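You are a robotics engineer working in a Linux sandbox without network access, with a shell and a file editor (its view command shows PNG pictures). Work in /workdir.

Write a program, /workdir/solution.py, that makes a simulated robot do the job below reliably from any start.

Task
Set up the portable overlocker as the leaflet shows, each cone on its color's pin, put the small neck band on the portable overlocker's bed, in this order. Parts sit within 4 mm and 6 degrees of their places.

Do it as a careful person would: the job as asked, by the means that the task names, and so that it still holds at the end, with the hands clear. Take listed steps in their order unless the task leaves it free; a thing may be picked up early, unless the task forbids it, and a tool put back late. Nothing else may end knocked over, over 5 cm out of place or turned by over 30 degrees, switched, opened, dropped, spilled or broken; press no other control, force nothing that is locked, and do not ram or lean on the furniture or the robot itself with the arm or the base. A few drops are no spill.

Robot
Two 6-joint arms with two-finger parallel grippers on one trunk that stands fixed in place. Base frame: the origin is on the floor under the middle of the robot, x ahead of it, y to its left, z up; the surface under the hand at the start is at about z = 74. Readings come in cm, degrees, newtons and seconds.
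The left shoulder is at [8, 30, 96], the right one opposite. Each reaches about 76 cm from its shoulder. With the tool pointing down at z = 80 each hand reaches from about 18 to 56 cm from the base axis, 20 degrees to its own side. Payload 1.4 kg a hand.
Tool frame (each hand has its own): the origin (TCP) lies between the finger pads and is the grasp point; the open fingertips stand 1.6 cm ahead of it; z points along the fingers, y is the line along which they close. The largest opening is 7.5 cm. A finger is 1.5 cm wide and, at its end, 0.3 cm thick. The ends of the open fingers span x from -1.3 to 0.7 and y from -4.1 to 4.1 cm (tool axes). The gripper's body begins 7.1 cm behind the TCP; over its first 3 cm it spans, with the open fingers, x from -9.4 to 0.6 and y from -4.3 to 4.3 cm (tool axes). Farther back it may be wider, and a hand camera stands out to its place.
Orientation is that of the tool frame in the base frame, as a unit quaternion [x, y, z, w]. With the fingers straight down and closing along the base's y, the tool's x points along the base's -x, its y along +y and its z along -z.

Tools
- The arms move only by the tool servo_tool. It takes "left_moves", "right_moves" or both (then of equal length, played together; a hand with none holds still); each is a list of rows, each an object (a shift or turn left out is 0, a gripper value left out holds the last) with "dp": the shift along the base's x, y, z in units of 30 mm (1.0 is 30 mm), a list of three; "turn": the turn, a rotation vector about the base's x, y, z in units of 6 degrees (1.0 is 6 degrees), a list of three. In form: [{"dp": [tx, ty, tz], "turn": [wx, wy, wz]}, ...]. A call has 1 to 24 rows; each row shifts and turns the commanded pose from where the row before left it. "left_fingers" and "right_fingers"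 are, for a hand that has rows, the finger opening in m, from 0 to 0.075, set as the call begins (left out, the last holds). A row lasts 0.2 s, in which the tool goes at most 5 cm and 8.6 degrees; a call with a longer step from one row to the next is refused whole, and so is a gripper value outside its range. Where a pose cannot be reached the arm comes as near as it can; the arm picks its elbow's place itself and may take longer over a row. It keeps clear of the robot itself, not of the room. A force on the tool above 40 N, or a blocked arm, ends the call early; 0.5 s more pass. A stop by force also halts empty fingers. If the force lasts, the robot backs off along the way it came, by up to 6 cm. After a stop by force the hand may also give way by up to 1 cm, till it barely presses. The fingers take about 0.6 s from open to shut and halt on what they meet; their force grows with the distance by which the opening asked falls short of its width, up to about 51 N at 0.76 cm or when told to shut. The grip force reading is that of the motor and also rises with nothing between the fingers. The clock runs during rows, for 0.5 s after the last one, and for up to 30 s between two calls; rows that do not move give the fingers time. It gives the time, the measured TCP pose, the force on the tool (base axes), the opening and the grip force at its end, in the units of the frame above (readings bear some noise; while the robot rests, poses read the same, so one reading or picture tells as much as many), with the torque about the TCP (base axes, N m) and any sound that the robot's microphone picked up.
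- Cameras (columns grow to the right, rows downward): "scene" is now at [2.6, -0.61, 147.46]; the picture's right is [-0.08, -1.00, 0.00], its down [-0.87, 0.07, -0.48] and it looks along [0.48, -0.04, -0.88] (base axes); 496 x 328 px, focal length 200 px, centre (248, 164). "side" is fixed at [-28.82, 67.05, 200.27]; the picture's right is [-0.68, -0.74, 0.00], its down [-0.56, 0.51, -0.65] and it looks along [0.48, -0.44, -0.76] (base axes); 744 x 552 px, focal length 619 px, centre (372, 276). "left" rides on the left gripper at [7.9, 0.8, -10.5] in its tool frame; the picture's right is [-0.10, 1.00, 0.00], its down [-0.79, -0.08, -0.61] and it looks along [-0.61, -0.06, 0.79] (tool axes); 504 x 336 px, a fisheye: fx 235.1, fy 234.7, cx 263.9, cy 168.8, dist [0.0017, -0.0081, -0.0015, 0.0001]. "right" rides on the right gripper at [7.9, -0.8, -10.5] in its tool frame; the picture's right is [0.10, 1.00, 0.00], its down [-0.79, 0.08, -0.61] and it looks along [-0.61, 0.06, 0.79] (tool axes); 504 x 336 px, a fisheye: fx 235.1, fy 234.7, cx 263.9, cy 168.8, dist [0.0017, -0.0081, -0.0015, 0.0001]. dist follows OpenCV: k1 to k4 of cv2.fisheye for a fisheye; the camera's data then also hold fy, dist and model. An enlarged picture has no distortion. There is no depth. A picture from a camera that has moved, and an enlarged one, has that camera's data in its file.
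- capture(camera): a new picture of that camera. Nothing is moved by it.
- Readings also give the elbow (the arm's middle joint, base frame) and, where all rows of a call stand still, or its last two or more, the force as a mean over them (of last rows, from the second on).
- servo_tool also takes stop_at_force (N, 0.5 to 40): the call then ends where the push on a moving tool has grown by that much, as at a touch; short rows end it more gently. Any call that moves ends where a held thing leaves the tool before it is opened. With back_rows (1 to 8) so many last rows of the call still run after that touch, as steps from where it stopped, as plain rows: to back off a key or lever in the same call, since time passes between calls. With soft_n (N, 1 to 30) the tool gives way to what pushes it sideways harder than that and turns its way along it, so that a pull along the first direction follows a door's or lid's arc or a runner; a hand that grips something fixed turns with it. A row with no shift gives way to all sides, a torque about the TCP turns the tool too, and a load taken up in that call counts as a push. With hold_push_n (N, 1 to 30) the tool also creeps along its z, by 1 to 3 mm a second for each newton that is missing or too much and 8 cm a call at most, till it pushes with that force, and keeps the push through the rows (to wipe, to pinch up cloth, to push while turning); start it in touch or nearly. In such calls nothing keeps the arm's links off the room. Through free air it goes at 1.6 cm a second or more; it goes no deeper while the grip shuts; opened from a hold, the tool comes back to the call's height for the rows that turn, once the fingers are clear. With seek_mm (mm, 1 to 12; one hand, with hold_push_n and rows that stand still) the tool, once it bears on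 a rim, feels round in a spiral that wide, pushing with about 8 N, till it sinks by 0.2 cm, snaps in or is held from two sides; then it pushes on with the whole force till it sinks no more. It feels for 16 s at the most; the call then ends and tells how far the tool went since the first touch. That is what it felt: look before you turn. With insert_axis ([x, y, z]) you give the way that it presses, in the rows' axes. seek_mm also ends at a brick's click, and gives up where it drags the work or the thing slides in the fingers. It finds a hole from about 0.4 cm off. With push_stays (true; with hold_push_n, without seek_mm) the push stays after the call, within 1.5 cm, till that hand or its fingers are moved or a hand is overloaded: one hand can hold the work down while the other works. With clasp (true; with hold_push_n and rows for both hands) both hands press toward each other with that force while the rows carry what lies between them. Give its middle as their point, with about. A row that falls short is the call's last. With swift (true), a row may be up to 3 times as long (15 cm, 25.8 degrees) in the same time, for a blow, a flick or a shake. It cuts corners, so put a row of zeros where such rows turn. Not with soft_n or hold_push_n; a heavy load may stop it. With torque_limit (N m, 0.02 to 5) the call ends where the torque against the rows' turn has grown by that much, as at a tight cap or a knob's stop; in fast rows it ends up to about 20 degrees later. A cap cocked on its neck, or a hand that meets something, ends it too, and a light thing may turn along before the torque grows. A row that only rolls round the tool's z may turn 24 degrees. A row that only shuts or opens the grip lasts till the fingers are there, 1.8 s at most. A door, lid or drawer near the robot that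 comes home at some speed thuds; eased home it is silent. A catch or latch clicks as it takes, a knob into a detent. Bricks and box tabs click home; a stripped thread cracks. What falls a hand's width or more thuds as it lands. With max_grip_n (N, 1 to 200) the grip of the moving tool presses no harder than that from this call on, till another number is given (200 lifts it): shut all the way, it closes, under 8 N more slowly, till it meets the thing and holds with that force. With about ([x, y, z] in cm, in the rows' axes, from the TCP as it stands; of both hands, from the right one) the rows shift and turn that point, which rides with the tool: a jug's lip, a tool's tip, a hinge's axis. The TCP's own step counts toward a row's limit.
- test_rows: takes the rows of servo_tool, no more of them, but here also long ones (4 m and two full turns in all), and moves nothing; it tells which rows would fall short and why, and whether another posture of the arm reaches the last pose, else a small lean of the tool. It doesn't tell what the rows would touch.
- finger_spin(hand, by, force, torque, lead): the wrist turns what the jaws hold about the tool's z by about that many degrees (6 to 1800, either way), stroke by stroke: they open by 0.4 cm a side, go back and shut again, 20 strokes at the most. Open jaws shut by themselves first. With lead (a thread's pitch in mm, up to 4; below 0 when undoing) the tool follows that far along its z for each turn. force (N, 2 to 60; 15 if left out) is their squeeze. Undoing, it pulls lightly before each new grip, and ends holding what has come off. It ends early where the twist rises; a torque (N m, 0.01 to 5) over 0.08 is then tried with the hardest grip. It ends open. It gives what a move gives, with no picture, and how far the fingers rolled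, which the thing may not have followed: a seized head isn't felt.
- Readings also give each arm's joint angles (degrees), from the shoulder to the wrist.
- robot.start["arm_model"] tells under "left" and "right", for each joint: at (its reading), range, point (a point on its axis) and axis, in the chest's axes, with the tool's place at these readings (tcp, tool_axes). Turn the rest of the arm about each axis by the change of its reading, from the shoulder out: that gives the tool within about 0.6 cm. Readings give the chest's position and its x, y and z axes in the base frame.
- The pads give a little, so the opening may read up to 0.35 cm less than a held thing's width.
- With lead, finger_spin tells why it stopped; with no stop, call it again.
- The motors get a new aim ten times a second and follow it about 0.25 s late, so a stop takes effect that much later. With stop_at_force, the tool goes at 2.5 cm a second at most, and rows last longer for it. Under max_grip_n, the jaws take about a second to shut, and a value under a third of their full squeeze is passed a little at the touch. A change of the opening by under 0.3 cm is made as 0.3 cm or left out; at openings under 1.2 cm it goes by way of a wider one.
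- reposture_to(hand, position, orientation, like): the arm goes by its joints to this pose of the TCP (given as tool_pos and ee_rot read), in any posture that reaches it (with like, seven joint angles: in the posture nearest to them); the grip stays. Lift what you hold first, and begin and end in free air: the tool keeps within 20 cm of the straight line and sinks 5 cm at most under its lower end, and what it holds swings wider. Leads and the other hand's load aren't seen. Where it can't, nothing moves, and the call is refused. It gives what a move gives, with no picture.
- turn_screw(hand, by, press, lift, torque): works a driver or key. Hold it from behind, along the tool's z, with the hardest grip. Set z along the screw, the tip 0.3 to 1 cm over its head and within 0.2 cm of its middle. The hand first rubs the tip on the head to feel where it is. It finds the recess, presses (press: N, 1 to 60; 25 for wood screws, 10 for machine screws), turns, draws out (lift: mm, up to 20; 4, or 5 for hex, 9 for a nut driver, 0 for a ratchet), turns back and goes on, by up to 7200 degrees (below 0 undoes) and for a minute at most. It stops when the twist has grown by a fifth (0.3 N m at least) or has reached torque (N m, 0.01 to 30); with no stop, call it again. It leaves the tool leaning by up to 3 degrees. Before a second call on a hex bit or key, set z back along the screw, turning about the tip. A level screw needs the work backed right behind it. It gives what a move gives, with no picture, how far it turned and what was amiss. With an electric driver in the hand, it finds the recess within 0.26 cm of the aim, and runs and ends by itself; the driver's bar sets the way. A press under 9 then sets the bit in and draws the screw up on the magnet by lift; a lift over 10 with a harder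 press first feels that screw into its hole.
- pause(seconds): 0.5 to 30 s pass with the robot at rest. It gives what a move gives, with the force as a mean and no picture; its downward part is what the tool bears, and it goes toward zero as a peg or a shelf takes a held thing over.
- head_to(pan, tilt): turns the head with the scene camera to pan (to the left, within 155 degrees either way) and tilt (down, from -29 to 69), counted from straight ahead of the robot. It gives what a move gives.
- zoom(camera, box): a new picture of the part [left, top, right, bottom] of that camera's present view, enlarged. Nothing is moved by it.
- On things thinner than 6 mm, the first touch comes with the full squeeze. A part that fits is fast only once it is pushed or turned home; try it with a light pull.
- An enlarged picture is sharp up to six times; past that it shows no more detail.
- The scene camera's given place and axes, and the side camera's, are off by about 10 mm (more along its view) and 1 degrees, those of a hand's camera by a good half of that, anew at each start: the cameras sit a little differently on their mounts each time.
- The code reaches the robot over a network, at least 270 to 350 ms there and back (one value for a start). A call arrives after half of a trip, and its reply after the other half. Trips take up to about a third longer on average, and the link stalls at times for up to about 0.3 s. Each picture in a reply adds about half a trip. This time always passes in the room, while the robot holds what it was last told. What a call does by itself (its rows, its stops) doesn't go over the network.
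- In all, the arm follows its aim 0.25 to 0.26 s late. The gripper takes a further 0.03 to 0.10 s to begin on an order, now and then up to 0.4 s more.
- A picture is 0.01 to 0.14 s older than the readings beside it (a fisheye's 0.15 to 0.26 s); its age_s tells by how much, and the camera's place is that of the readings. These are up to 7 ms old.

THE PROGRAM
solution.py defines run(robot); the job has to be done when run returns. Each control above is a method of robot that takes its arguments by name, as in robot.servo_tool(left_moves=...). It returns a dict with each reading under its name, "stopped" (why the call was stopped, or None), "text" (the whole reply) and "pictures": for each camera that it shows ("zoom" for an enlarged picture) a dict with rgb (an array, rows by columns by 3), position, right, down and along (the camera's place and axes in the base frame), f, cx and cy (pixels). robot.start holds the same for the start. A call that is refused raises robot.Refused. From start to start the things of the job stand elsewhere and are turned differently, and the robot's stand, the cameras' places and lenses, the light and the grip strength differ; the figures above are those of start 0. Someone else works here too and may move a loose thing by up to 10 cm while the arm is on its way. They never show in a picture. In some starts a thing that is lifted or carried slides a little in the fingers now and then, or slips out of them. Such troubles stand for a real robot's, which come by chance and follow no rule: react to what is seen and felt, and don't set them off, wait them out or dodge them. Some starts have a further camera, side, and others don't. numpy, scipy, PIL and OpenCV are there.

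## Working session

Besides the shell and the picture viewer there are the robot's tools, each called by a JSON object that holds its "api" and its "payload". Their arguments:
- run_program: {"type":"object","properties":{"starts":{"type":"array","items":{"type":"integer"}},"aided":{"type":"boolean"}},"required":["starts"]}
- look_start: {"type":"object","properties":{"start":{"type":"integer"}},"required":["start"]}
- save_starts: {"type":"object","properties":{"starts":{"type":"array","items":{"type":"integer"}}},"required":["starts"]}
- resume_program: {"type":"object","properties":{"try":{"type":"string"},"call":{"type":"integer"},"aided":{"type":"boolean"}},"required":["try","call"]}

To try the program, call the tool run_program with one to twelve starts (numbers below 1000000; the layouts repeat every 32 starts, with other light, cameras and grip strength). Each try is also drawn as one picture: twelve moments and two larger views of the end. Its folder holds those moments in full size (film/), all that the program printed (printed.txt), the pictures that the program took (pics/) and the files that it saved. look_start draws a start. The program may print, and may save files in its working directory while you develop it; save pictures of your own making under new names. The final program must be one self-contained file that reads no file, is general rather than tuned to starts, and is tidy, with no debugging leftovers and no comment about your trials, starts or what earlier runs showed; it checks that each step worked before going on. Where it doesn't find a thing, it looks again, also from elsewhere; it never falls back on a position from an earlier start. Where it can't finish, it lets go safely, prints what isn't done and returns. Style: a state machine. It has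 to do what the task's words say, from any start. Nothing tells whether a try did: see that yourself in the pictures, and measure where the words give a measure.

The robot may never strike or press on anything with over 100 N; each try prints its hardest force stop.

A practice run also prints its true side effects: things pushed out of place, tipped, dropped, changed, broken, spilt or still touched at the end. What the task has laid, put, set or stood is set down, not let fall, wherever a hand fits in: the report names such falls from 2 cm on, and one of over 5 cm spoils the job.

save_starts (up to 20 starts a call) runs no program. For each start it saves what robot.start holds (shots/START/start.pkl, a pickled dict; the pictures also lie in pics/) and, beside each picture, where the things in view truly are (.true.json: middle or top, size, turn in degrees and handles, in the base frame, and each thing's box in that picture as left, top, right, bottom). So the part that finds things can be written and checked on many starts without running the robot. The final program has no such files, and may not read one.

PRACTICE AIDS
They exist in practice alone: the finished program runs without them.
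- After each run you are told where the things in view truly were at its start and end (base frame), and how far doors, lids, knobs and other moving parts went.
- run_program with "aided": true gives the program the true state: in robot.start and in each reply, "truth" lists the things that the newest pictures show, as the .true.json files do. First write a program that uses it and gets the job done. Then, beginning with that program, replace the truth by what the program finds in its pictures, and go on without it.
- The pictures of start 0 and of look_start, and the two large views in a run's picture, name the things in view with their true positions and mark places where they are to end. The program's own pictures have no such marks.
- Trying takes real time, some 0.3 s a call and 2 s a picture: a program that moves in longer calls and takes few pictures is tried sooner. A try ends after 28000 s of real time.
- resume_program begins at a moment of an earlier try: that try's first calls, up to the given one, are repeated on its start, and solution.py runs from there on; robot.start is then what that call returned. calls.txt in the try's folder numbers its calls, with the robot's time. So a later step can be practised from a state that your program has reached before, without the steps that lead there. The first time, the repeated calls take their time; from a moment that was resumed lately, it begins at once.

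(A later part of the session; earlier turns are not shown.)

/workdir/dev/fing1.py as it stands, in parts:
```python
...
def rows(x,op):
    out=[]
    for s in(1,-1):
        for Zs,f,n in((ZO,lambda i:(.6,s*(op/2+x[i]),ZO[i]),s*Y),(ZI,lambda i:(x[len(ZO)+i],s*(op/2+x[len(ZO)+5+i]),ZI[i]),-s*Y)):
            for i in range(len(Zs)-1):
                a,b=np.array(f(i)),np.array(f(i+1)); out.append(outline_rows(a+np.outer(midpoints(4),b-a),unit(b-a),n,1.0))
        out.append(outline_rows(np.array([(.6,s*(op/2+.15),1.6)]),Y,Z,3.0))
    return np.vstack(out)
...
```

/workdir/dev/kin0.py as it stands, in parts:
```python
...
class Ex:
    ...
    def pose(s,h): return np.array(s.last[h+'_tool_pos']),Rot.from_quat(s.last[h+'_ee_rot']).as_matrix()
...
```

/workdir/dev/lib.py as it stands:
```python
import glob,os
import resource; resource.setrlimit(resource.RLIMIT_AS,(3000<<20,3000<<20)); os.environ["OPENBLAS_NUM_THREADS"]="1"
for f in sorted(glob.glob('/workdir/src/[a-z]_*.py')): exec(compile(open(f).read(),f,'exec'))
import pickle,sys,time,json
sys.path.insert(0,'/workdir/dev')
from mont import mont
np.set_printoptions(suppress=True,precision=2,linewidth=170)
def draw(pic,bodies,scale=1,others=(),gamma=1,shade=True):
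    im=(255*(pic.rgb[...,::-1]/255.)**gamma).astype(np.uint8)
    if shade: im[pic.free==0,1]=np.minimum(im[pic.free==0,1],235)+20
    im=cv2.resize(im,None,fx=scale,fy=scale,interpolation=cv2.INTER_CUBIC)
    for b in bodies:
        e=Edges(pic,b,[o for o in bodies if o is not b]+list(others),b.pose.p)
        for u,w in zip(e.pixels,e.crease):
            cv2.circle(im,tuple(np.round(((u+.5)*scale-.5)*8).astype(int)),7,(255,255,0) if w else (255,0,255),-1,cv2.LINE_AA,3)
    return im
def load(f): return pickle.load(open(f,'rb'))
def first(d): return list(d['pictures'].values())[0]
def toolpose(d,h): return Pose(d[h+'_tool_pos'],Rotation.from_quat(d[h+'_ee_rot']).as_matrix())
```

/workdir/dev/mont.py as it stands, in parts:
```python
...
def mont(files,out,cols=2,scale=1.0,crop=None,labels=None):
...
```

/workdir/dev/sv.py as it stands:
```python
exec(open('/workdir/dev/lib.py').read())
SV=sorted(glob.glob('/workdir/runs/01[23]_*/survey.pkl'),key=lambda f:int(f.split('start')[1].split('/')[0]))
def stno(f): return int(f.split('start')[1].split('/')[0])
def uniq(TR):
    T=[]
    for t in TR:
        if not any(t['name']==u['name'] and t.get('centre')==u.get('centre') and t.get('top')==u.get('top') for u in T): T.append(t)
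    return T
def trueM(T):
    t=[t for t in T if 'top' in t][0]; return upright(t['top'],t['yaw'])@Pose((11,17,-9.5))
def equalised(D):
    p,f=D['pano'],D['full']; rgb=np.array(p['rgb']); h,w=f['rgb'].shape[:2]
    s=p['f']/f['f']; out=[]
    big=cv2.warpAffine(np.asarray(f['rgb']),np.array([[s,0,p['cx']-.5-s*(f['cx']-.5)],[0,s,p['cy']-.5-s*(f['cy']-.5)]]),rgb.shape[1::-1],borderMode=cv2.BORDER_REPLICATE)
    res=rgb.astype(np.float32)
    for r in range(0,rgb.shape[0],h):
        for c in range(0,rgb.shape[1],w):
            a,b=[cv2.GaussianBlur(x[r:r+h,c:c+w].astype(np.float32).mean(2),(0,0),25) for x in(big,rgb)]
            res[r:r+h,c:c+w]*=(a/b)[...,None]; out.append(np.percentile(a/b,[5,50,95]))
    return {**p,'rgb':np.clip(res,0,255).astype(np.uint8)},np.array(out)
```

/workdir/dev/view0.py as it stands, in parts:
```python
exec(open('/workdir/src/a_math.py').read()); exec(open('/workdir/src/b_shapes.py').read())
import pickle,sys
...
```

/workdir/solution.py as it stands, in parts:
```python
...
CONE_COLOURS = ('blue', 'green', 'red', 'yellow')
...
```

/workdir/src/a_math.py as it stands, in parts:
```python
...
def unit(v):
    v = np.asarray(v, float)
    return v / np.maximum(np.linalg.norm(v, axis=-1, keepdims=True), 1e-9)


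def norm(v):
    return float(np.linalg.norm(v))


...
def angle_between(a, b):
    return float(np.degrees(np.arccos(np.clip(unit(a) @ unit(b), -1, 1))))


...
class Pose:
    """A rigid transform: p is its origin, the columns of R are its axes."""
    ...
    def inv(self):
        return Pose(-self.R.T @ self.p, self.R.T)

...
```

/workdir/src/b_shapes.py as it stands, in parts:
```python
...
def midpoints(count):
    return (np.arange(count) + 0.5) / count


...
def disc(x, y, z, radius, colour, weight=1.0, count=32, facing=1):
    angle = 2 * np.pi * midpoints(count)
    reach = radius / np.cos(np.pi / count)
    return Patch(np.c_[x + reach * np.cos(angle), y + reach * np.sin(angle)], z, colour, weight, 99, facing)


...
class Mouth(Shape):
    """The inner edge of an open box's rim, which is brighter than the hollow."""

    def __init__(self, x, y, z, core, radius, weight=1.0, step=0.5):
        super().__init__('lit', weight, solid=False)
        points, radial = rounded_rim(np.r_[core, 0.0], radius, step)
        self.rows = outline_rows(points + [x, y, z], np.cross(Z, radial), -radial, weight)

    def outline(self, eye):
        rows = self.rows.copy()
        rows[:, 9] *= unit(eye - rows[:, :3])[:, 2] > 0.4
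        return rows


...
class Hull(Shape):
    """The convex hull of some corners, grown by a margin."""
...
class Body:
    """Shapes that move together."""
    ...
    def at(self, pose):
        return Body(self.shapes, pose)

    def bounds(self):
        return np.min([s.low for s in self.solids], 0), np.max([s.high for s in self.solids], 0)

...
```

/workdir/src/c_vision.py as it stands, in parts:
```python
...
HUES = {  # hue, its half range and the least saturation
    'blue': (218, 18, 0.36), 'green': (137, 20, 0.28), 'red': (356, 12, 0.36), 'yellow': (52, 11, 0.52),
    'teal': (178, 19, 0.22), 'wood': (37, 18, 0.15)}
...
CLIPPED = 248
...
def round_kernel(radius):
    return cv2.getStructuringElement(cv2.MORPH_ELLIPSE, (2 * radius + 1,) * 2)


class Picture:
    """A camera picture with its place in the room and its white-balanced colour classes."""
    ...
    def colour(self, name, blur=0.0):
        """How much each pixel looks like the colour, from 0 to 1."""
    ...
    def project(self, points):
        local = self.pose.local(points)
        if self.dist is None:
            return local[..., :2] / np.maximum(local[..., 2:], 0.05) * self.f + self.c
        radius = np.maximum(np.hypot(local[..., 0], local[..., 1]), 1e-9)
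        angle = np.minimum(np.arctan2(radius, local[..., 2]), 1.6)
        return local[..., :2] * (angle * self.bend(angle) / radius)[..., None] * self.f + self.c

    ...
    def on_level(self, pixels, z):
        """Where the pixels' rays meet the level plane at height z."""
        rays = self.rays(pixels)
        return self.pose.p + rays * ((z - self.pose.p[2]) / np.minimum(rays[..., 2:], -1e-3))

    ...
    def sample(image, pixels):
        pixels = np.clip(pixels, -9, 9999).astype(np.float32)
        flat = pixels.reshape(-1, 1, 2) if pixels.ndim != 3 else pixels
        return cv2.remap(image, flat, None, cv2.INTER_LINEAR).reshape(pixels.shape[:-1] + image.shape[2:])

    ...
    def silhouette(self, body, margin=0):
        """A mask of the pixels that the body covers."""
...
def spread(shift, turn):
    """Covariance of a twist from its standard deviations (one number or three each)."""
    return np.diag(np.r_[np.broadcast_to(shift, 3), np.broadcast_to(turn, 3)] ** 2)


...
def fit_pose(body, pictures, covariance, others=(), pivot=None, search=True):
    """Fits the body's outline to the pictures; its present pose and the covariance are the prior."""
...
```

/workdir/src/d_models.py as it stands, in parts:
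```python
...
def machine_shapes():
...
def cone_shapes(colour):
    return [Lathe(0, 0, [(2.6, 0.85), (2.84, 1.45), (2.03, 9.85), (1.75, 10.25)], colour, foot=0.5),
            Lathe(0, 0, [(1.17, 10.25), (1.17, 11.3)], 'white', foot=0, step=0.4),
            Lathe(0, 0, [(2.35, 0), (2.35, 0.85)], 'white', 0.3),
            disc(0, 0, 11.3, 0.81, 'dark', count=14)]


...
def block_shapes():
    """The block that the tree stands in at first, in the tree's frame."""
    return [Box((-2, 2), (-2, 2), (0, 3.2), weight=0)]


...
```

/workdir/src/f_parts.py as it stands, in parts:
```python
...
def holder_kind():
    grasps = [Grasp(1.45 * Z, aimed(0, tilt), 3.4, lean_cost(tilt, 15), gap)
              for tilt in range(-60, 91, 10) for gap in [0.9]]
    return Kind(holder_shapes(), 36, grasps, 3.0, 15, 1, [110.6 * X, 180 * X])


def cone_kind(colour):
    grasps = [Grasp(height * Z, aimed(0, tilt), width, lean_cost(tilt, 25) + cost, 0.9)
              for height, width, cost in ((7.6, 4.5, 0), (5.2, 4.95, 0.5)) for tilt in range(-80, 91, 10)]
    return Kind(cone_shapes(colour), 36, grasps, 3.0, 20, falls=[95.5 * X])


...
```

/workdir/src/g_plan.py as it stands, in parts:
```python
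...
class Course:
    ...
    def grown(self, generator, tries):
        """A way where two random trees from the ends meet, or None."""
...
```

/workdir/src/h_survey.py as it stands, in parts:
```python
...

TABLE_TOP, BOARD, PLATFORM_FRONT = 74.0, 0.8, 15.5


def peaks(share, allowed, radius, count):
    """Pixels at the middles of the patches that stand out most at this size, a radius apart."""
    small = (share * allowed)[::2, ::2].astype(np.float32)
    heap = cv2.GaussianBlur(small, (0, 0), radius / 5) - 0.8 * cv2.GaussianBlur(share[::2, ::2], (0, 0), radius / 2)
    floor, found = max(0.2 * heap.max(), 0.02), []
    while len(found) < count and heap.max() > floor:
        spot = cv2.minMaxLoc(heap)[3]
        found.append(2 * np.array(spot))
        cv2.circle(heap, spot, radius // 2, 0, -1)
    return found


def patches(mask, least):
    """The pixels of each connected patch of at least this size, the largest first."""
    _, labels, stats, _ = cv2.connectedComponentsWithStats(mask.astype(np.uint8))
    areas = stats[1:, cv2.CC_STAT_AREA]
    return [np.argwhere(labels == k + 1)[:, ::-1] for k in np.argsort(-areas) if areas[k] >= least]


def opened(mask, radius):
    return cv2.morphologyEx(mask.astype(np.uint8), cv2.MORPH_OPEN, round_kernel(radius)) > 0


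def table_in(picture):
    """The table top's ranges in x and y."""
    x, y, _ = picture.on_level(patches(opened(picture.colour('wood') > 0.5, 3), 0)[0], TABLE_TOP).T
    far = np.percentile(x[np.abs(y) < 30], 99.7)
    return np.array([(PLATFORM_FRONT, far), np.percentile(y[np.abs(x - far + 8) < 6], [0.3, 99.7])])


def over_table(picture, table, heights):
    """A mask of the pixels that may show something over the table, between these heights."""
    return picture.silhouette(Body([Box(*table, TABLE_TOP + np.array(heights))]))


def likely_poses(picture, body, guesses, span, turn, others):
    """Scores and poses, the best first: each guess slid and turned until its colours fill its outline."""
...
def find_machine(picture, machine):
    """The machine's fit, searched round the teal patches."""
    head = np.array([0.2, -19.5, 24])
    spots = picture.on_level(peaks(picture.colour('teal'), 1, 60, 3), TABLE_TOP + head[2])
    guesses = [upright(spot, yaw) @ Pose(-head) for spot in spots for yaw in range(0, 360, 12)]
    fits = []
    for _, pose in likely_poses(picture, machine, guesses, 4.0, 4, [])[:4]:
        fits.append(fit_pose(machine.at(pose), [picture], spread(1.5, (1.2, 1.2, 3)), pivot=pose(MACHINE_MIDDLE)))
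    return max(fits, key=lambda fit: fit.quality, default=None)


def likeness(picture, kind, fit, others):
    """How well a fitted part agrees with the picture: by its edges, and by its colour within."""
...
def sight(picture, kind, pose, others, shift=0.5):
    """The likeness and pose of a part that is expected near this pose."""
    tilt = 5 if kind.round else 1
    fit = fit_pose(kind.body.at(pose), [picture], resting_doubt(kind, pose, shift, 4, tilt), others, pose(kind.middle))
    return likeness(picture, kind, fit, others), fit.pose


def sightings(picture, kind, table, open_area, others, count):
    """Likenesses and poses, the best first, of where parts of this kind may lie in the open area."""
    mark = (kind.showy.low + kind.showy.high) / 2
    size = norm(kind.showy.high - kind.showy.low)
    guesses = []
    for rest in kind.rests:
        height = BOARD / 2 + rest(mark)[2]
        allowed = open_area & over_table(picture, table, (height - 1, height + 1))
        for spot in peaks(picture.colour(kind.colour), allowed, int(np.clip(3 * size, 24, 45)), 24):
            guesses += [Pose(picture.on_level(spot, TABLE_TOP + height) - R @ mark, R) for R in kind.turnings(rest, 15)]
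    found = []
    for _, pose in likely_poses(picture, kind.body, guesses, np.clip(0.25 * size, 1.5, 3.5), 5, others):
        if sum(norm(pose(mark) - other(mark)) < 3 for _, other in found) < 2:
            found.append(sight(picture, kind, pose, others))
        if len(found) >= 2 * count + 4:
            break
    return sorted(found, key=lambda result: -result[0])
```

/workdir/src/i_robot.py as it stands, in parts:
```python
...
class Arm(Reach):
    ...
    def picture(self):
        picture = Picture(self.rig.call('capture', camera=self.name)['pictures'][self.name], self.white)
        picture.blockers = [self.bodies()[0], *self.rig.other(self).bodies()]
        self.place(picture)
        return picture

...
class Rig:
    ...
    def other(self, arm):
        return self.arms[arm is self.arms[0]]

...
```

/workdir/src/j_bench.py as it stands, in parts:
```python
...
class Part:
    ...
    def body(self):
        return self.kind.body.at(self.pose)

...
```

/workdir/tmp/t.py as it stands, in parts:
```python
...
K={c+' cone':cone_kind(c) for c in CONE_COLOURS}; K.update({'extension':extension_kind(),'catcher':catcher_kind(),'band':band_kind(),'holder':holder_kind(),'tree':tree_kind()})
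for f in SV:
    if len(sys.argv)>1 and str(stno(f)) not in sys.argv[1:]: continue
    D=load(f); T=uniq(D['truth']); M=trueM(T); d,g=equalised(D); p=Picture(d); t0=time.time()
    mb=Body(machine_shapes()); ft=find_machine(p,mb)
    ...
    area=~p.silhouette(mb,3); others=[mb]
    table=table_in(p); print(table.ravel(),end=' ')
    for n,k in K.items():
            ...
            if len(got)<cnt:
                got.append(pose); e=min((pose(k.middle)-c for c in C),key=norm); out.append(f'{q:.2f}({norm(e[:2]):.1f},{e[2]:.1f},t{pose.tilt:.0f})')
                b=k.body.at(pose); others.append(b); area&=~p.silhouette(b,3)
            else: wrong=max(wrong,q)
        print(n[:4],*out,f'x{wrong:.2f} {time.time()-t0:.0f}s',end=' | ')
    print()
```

```bash
cd /workdir && python - <<'E'
s=open('src/h_survey.py').read()
a=s.index('def peaks('); b=s.index('def patches')
s=s[:a]+'''def peaks(share, radius, count):
    """Pixels at the middles of the thickest patches, a radius apart."""
    heap = cv2.GaussianBlur(share[::2, ::2].astype(np.float32), (0, 0), radius / 5)
    floor, found = max(0.3 * heap.max(), 0.02), []
    while len(found) < count and heap.max() > floor:
        spot = cv2.minMaxLoc(heap)[3]
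        found.append(2 * np.array(spot))
        cv2.circle(heap, spot, radius // 2, 0, -1)
    return found


'''+s[b:]
s=s.replace('''def opened(mask, radius):
    return cv2.morphologyEx(mask.astype(np.uint8), cv2.MORPH_OPEN, round_kernel(radius)) > 0
''','''def grown(mask, radius):
    return cv2.distanceTransform(1 - mask.astype(np.uint8), cv2.DIST_L2, 3) <= radius


def opened(mask, radius):
    """The part of the mask that is at least twice the radius wide."""
    return grown(~grown(~mask, radius), radius)


def closed(mask, radius):
    return ~opened(~mask, radius)
''')
s=s.replace("peaks(picture.colour('teal'), 1, 60, 3)","peaks(picture.colour('teal'), 60, 3)")
s=s.replace('''    size = norm(kind.showy.high - kind.showy.low)
    guesses = []
''','''    sizes = np.sort(kind.showy.high - kind.showy.low)
    scale = picture.f[0] / (picture.pose.p[2] - TABLE_TOP - mark[2])
    share = picture.colour(kind.colour)
    share = share * (open_area & ~opened(closed(share * open_area > 0.3, 6), 0.65 * scale * norm(sizes[:2])))
    guesses = []
''')
s=s.replace('''        allowed = open_area & over_table(picture, table, (height - 1, height + 1))
        for spot in peaks(picture.colour(kind.colour), allowed, int(np.clip(3 * size, 24, 45)), 24):
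''','''        for spot in peaks(share * over_table(picture, table, (height - 1, height + 1)), int(np.clip(4 * sizes[2], 24, 45)), 20):
''')
s=s.replace("np.clip(0.25 * size, 1.5, 3.5)","np.clip(0.3 * sizes[2], 1.5, 3.5)")
s=s.replace('''            found.append(sight(picture, kind, pose, others))
''','''            found.append(sight(picture, kind, pose, others))
''')
s=s.replace('''    return likeness(picture, kind, fit, others), fit.pose
''','''    return likeness(picture, kind, fit, others) * (1.0 if pose.tilt < 45 else 0.75), fit.pose
''')
s=s.replace('''    for _, pose in likely_poses(picture, kind.body, guesses, np.clip(0.3 * sizes[2], 1.5, 3.5), 5, others):
        if sum(norm(pose(mark) - other(mark)) < 3 for _, other in found) < 2:
            found.append(sight(picture, kind, pose, others))
        if len(found) >= 2 * count + 4:
            break
''','''    for _, pose in likely_poses(picture, kind.body, guesses, np.clip(0.3 * sizes[2], 1.5, 3.5), 5, others):
        if not any(norm(pose(mark) - other(mark)) < 2 and angle_between(pose.R[:, 2], other.R[:, 2]) < 60 for _, other in found):
            found.append(sight(picture, kind, pose, others))
        if len(found) >= (count + 2) * (1 + 2 * kind.round):
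            break
''')
open('src/h_survey.py','w').write(s)
s=open('tmp/t.py').read()
s=s.replace("out.append(f'{q:.2f}({norm(e[:2]):.1f},{e[2]:.1f},t{pose.tilt:.0f})')","out.append(f'{q:.2f}'+(f'({norm(e[:2]):.1f})' if norm(e[:2])>.7 else '')+(f't{pose.tilt:.0f}' if pose.tilt>3 else ''))")
s=s.replace("print(table.ravel(),end=' ')","").replace("""f'x{wrong:.2f} {time.time()-t0:.0f}s'""","f'x{wrong:.1f}'").replace("print(n[:4]","print(n[:2]").replace("    print()","    print(f'{time.time()-t1:.0f}s')").replace("p=Picture(d); t0","p=Picture(d); t1=t0")
open('tmp/t.py','w').write(s)
E
timeout 550 python tmp/t.py
```

```text
--- 0 machine q0.87 bl 0.89 x0.5 | gr 0.84 x0.3 | re 0.89 x0.5 | ye 0.69 x0.3 | ex 0.93 x0.3 | ca 0.95 x0.3 | ba 0.89 x0.2 | ho 0.93 0.91 0.90 0.85 x0.4 | tr 0.69 x0.3 | 7s
--- 4 machine q0.91 bl 0.84 x0.1 | gr 0.61 x0.2 | re 0.88 x0.2 | ye 0.79 x0.5 | ex 0.94 x0.6 | ca 0.87 x0.3 | ba 0.77 x0.0 | ho 0.96 0.92 0.84 0.80t5 x0.4 | tr 0.49(47.9) x0.1 | 7s
--- 7 machine q0.90 bl 0.87 x0.5 | gr 0.79 x0.3 | re 0.91(0.8) x0.5 | ye 0.87 x0.3 | ex 0.90 x0.5 | ca 0.80 x0.3 | ba 1.00 x0.0 | ho 0.98 0.90 0.89 0.68t7 x0.5 | tr 0.81 x0.4 | 7s
--- 11 machine q0.91 bl 0.87 x0.4 | gr 0.77 x0.3 | re 0.94 x0.5 | ye 0.51 x0.3 | ex 0.95 x0.3 | ca 0.91 x0.2 | ba 0.82 x0.1 | ho 1.00 0.91 0.88 0.87 x0.5 | tr 0.76 x0.4 | 7s
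--- 12 machine q0.89 bl 0.79 x0.3 | gr 0.40t94 x0.1 | re 0.85 x0.4 | ye 0.68 x0.3 | ex 0.96 x0.5 | ca 0.83 x0.3 | ba 0.77 x0.4 | ho 0.91 0.88 0.87 0.79 x0.3 | tr 0.78 x0.3 | 8s
--- 13 machine q0.91 bl 0.87 x0.5 | gr 0.82 x0.4 | re 0.89 x0.5 | ye 0.86 x0.5 | ex 0.93 x0.3 | ca 0.91 x0.3 | ba 0.89 x0.1 | ho 0.91 0.88 0.84 0.75t10 x0.5 | tr 0.77 x0.4 | 6s
--- 14 machine q0.87 bl 0.84 x0.3 | gr 0.75 x0.4 | re 0.68t81 x0.4 | ye 0.52 x0.2 | ex 0.93 x0.4 | ca 0.90 x0.3 | ba 0.67 x0.2 | ho 0.93 0.89 0.87 0.81 x0.4 | tr 0.73 x0.4 | 7s
--- 16 machine q0.90 bl 0.88 x0.5 | gr 0.41t94 x0.3 | re 0.92 x0.5 | ye 0.47 x0.3 | ex 0.91 x0.4 | ca 0.81 x0.3 | ba 0.88 x0.4 | ho 0.92t11 0.90 0.89 0.86 x0.4 | tr 0.78 x0.3 | 7s
--- 17 machine q0.90 bl 0.85 x0.4 | gr 0.75 x0.5 | re 0.92 x0.5 | ye 0.64 x0.2 | ex 0.81 x0.4 | ca 0.82 x0.3 | ba 0.88 x0.7 | ho 0.96 0.95 0.93 0.93 x0.4 | tr 0.74 x0.4 | 7s
--- 19 machine q0.88 bl 0.82 x0.3 | gr 0.79 x0.4 | re 0.87 x0.5 | ye 0.59 x0.2 | ex 0.92 x0.5 | ca 0.92 x0.3 | ba 0.73 x0.3 | ho 0.91 0.91 0.91 0.86 x0.4 | tr 0.71 x0.4 | 8s
--- 22 machine q0.89 bl 0.93 x0.5 | gr 0.79 x0.4 | re 0.80 x0.5 | ye 0.75 x0.4 | ex 1.00 x0.4 | ca 0.92 x0.4 | ba 0.92 x0.2 | ho 0.90 0.84 0.83 0.47(30.2)t111 x0.4 | tr 0.84 x0.4 | 8s
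--- 25 machine q0.88 bl 0.89 x0.5 | gr 0.86 x0.3 | re 0.89 x0.5 | ye 0.29t94 x0.1 | ex 0.90 x0.7 | ca 0.81 x0.4 | ba 0.83 x0.0 | ho 0.94 0.91 0.90 0.84 x0.4 | tr 0.72 x0.3 | 6s
--- 27 machine q0.87 bl 0.88 x0.4 | gr 0.82 x0.3 | re 0.94 x0.5 | ye 0.56 x0.3 | ex 0.91 x0.5 | ca 0.94 x0.3 | ba 0.79 x0.3 | ho 0.90 0.89 0.87 0.85 x0.4 | tr 0.69 x0.3 | 6s
--- 28 machine q0.92 bl 0.89 x0.5 | gr 0.80 x0.2 | re 0.87 x0.5 | ye 0.44t94 x0.1 | ex 0.88 x0.4 | ca 0.75 x0.3 | ba 0.98 x0.4 | ho 1.00 0.92 0.89 0.61t7 x0.3 | tr 0.84 x0.3 | 7s
```

```bash
cd /workdir && cat > tmp/t2.py <<'E'
exec(open('/workdir/dev/sv.py').read())
K={c+' cone':cone_kind(c) for c in CONE_COLOURS}; K.update({'holder':holder_kind()})
ims=[]
for st,n,P in((12,'green cone',None),(16,'green cone',None),(25,'yellow cone',None),(28,'yellow cone',None),(22,'holder',None),(28,'holder',None)):
    f=[f for f in SV if stno(f)==st][0]
    D=load(f); T=uniq(D['truth']); M=trueM(T); d,g=equalised(D); p=Picture(d); mb=Body(machine_shapes(),M)
    ft=fit_pose(mb,[p],spread(1.5,1.5),pivot=M((0,-12,5))); ft=fit_pose(mb.at(ft.pose),[p],spread(.5,.7),pivot=M((0,-12,5)),search=False)
    p.pose=M@ft.pose.inv()@p.given; k=K[n]
    if n=='holder':
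        t=max([t for t in T if 'holder' in t['name']],key=lambda t:t['centre'][1]); q,pose=sight(p,k,Pose(np.array(t['centre'])-k.middle),[mb])
    else: q,pose=sightings(p,k,table_in(p),~p.silhouette(mb,3),[mb],1)[0]
    u=p.project(pose(k.middle)).astype(int); print(st,q,pose.p,pose.tilt)
    crop=lambda im,s:im[(u[1]-50)*s:(u[1]+50)*s,(u[0]-50)*s:(u[0]+50)*s]
    ims+=[crop(draw(p,[k.body.at(pose)],3),3),cv2.resize(crop(np.dstack([p.colour(k.colour)*255]*3).astype(np.uint8),1),None,fx=3,fy=3)]
mont(ims,'tmp/m.jpg',6,1)
E
timeout 500 python tmp/t2.py
```

```text
12 0.3958002020424553 [53.54 36.82 77.13] 94.23186140199576
16 0.40379589797988047 [58.1  35.63 77.22] 94.18570962029443
25 0.28969158981214954 [63.22 19.35 77.31] 94.3839371504851
28 0.4357788168499712 [54.83 35.51 77.17] 94.35640575383093
22 0.8157275124351577 [25.32 66.77 74.  ] 0.2546901503355251
28 0.631038008440359 [29.01 42.62 74.76] 6.4540257916122
```

View /workdir/tmp/m.jpg

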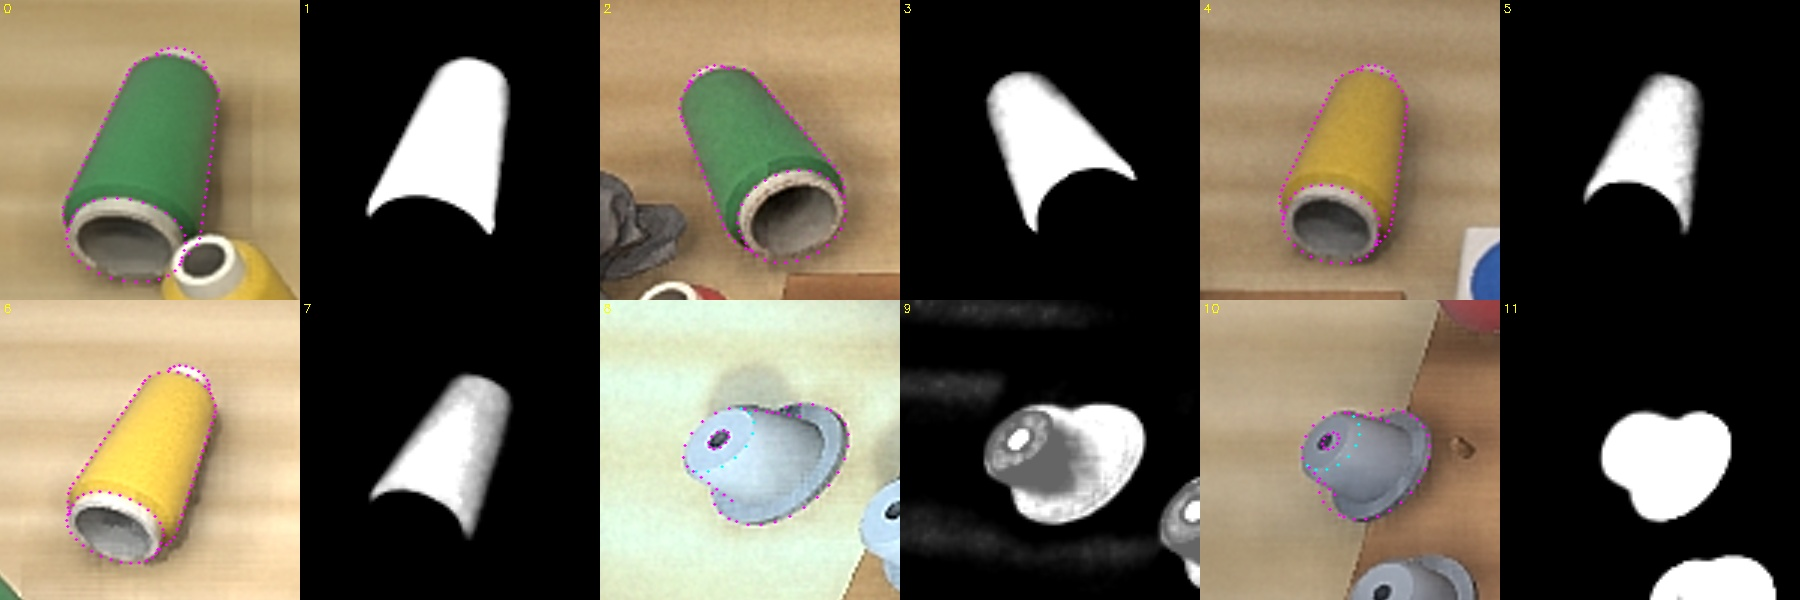

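```bash
cd /workdir && python - <<'E'
s=open('src/c_vision.py').read()
s=s.replace("'yellow': (52, 11, 0.52)","'yellow': (50, 11, 0.52)")
open('src/c_vision.py','w').write(s)
s=open('src/b_shapes.py').read()
s=s.replace('''    """The inner edge of an open box's rim, which is brighter than the hollow."""

    def __init__(self, x, y, z, core, radius, weight=1.0, step=0.5):''','''    """The inner edge of a rim, which is brighter than the hollow that opens toward facing."""

    def __init__(self, x, y, z, core, radius, weight=1.0, step=0.5, facing=1):''')
s=s.replace('''np.cross(Z, radial), -radial, weight)
''','''np.cross(Z, radial), -radial, weight)
        self.facing = facing
''')
s=s.replace("rows[:, 9] *= unit(eye - rows[:, :3])[:, 2] > 0.4","rows[:, 9] *= self.facing * unit(eye - rows[:, :3])[:, 2] > 0.4")
open('src/b_shapes.py','w').write(s)
s=open('src/d_models.py').read()
s=s.replace("""            disc(0, 0, 11.3, 0.81, 'dark', count=14)]""","""            disc(0, 0, 11.3, 0.81, 'dark', count=14), Mouth(0, 0, -0.01, (0, 0), 1.97, facing=-1)]""")
open('src/d_models.py','w').write(s)

s=open('src/h_survey.py').read()
s=s.replace("(1.0 if pose.tilt < 45 else 0.75)","(1.0 if pose.tilt < 45 else 0.85 ** (len(kind.rests) - 1))")
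a=s.index("    found = []\n    for _, pose in likely_poses(picture, kind.body")
s=s[:a]+'''    found = []
    for _, pose in likely_poses(picture, kind.body, guesses, np.clip(0.3 * sizes[2], 1.5, 3.5), 5, others):
        near = [(score, other) for score, other in found if norm(pose(mark) - other(mark)) < 2]
        if not any(score > 0.75 or angle_between(pose.R[:, 2], other.R[:, 2]) < 60 for score, other in near):
            found.append(sight(picture, kind, pose, others))
        if len(found) >= 4 + 5 * count or sum(score > 0.75 for score, _ in found) >= count:
            break
    return sorted(found, key=lambda result: -result[0])


def heap_over(picture, pixels, slope):
    """A hull for an unknown thing that fills these pixels and rises from its near foot at this slope."""
    eye = picture.pose.p
    edge = cv2.convexHull(pixels)[:, 0]
    edge = np.vstack([a + np.outer(midpoints(int(norm(b - a)) + 1), b - a) for a, b in zip(edge, np.roll(edge, -1, 0))])
    feet = picture.on_level(edge, TABLE_TOP)
    bearing, radius = np.arctan2(*(feet - eye).T[1::-1]), np.hypot(*(feet - eye).T[:2])
    nearest = np.where(np.abs(bearing[:, None] - bearing) < 0.01, radius, np.inf).min(1)
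    share = slope * (radius - nearest) / (eye[2] - TABLE_TOP + slope * radius)
    return Body([Hull(np.vstack([feet[::12] - Z, (feet + share[:, None] * (eye - feet))[::12]]))])


def clutter_in(picture, table, open_area):
    """The pixels of each thing on the table that is neither wood nor a known part."""
    inner = table + [1.5, -1.5]
    top = over_table(picture, inner, (0, 0.01))
    behind = over_table(picture, [inner[0, 1] + np.array([-1, 0]), inner[1]], (0, 32)) & (picture.value > 0.5)
    odd = (picture.colour('wood') < 0.3) & (picture.rgb.max(2) < CLIPPED) & open_area & (top | behind)
    return [pixels for pixels in patches(opened(closed(opened(odd, 1), 5), 7), 900) if top[pixels[:, 1], pixels[:, 0]].sum() > 300]


def bare_spots(picture, table, open_area):
    """Points of the table top, a centimetre apart, and how far each is from anything but bare table."""
    red, green, _ = cv2.split(cv2.GaussianBlur(picture.image, (0, 0), 2) + 1)
    wood = (picture.colour('wood', 2) > 0.5) & open_area
    bare = wood & (green / red > np.median((green / red)[wood & over_table(picture, table, (0, 0.01))]) - 0.055)
    x, y = np.meshgrid(np.arange(*table[0]), np.arange(*table[1]))
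    points = np.dstack([x, y, 0 * x + TABLE_TOP])
    free = np.pad(Picture.sample(bare.astype(np.uint8), picture.project(points)), 1)
    return points.reshape(-1, 3), cv2.distanceTransform(free, cv2.DIST_L2, 3)[1:-1, 1:-1].ravel()
'''
s=s.replace('''    x, y, _ = picture.on_level(patches(opened(picture.colour('wood') > 0.5, 3), 0)[0], TABLE_TOP).T
    far = np.percentile(x[np.abs(y) < 30], 99.7)
    return np.array([(PLATFORM_FRONT, far), np.percentile(y[np.abs(x - far + 8) < 6], [0.3, 99.7])])
''','''    wood = opened((picture.colour('wood') > 0.5) & (picture.value > 0.3), 3)
    x, y, _ = picture.on_level(patches(wood, 0)[0], TABLE_TOP).T
    near, far = np.percentile(x[np.abs(y) < 30], [0.5, 99.7])
    return np.array([(near, far), np.percentile(y[np.abs(x - far + 8) < 6], [0.3, 99.7])])
''')
s=s.replace("TABLE_TOP, BOARD, PLATFORM_FRONT = 74.0, 0.8, 15.5","TABLE_TOP, BOARD = 74.0, 0.8")
open('src/h_survey.py','w').write(s)
s=open('tmp/t.py').read()
s=s.replace("    print(f'{time.time()-t1:.0f}s')","""    area&=~p.silhouette(Body(block_shapes(),others[-1].pose),3)
    C=clutter_in(p,table,area); H=[heap_over(p,c,2.2) for c in C]; pts,room=bare_spots(p,table,area)
    print(f'{time.time()-t1:.0f}s',table[0].round(),*[np.r_[h.bounds()[0][:2],h.bounds()[1][1:]].round().astype(int) for h in H])
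    im=p.rgb[...,::-1].copy()
    for c in C: im[c[:,1],c[:,0],2]=255
    for u in p.project(pts[room>7]).astype(int): cv2.circle(im,tuple(u),2,(0,200,0),-1)
    for u in p.project(pts[room==0]).astype(int): cv2.circle(im,tuple(u),1,(200,0,0),-1)
    ims.append(im[:620,130:1450])""").replace("for f in SV:","ims=[]\nfor f in SV:")+"\nmont(ims,'tmp/m.jpg',3,.46)\n"
open('tmp/t.py','w').write(s)
E
timeout 550 python tmp/t.py 0 11 12 13 14 17 22 25 28 | cut -c 20-
```

```text
 bl 0.89 x0.0 | gr 0.84 x0.0 | re 0.89 x0.0 | ye 0.69 x0.2 | ex 0.93 x0.0 | ca 0.95 x0.0 | ba 0.89 x0.0 | ho 0.93 0.92 0.91 0.85 x0.0 | tr 0.70 x0.4 | 6s [19. 98.] [ 71 -69  -4 103] [45 42 62 89] [ 45 -63 -47  87]
2 bl 0.87 x0.0 | gr 0.77 x0.0 | re 0.94 x0.0 | ye 0.70 x0.4 | ex 0.95 x0.0 | ca 0.91 x0.2 | ba 0.82 x0.0 | ho 1.00 0.91 0.88 0.87 x0.0 | tr 0.75 x0.0 | 6s [ 19. 103.] [ 81 -69  -6  98] [51 37 57 89] [ 50 -71 -52  88] [ 20 -71 -49  84]
9 bl 0.79 x0.0 | gr 0.47t95 x0.1 | re 0.85 x0.0 | ye 0.77 x0.0 | ex 0.96 x0.0 | ca 0.83 x0.0 | ba 0.78 x0.0 | ho 0.91 0.88 0.87 0.79 x0.0 | tr 0.79 x0.0 | 7s [19. 94.] [ 71 -67  -2 101] [40 47 67 88] [ 40 -55 -42  86]
1 bl 0.87 x0.0 | gr 0.82 x0.0 | re 0.89 x0.0 | ye 0.93 x0.0 | ex 0.93 x0.0 | ca 0.91 x0.0 | ba 0.89 x0.0 | ho 0.91 0.88 0.84 0.75t10 x0.0 | tr 0.77 x0.0 | 5s [19. 98.] [ 75 -72  -6 103] [46 42 62 88] [ 45 -64 -47  88]
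7 bl 0.84 x0.0 | gr 0.77 x0.0 | re 0.66(0.7)t91 x0.1 | ye 0.68 x0.2 | ex 0.93 x0.0 | ca 0.90 x0.0 | ba 0.67 x0.3 | ho 0.93 0.89 0.87 0.81 x0.0 | tr 0.73 x0.4 | 7s [19. 93.] [ 71 -80 -10 103] [ 40 -70 -52  87] [40 37 57 89]
0 bl 0.86 x0.0 | gr 0.75 x0.0 | re 0.91 x0.0 | ye 0.75 x0.0 | ex 0.81 x0.4 | ca 0.82 x0.0 | ba 0.88 x0.0 | ho 0.96 0.95 0.93 0.93 x0.0 | tr 0.74 x0.4 | 6s [19. 98.] [45 42 62 89] [ 45 -63 -47  86] [ 95 -36 -13  81] [ 71 -43 -30  82] [ 90 -50 -38  83] [ 74 -30 -21  80]
9 bl 0.93 x0.0 | gr 0.79 x0.0 | re 0.80 x0.0 | ye 0.78 x0.0 | ex 1.00 x0.0 | ca 0.91 x0.0 | ba 0.94 x0.0 | ho 0.90 0.84 0.83 0.82 x0.4 | tr 0.84 x0.0 | 7s [19. 93.] [ 67 -18  22 102] [ 40 -41 -22  91] [40 69 87 85] [64 75 87 82] [88 25 35 83]
9 bl 0.90 x0.0 | gr 0.86 x0.0 | re 0.89 x0.0 | ye 0.43t95 x0.1 | ex 0.90 x0.0 | ca 0.81 x0.3 | ba 0.83 x0.0 | ho 0.93 0.91 0.90 0.84 x0.0 | tr 0.72 x0.4 | 6s [ 20. 103.] [ 76 -84 -13 102] [50 37 57 89] [ 50 -69 -52  87] [ 21 -69 -50  80]
2 bl 0.88 x0.0 | gr 0.80 x0.0 | re 0.87 x0.0 | ye 0.60t96 x0.1 | ex 0.88 x0.0 | ca 0.75 x0.3 | ba 0.98 x0.0 | ho 1.00 0.92 0.89 0.63t7 x0.3 | tr 0.84 x0.0 | 6s [19. 94.] [40 49 67 88] [ 40 -54 -42  85] [ 87 -52 -39  83] [ 66 -47 -36  86] [ 71 -37 -25  81] [ 71 -18 -11  80]
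```

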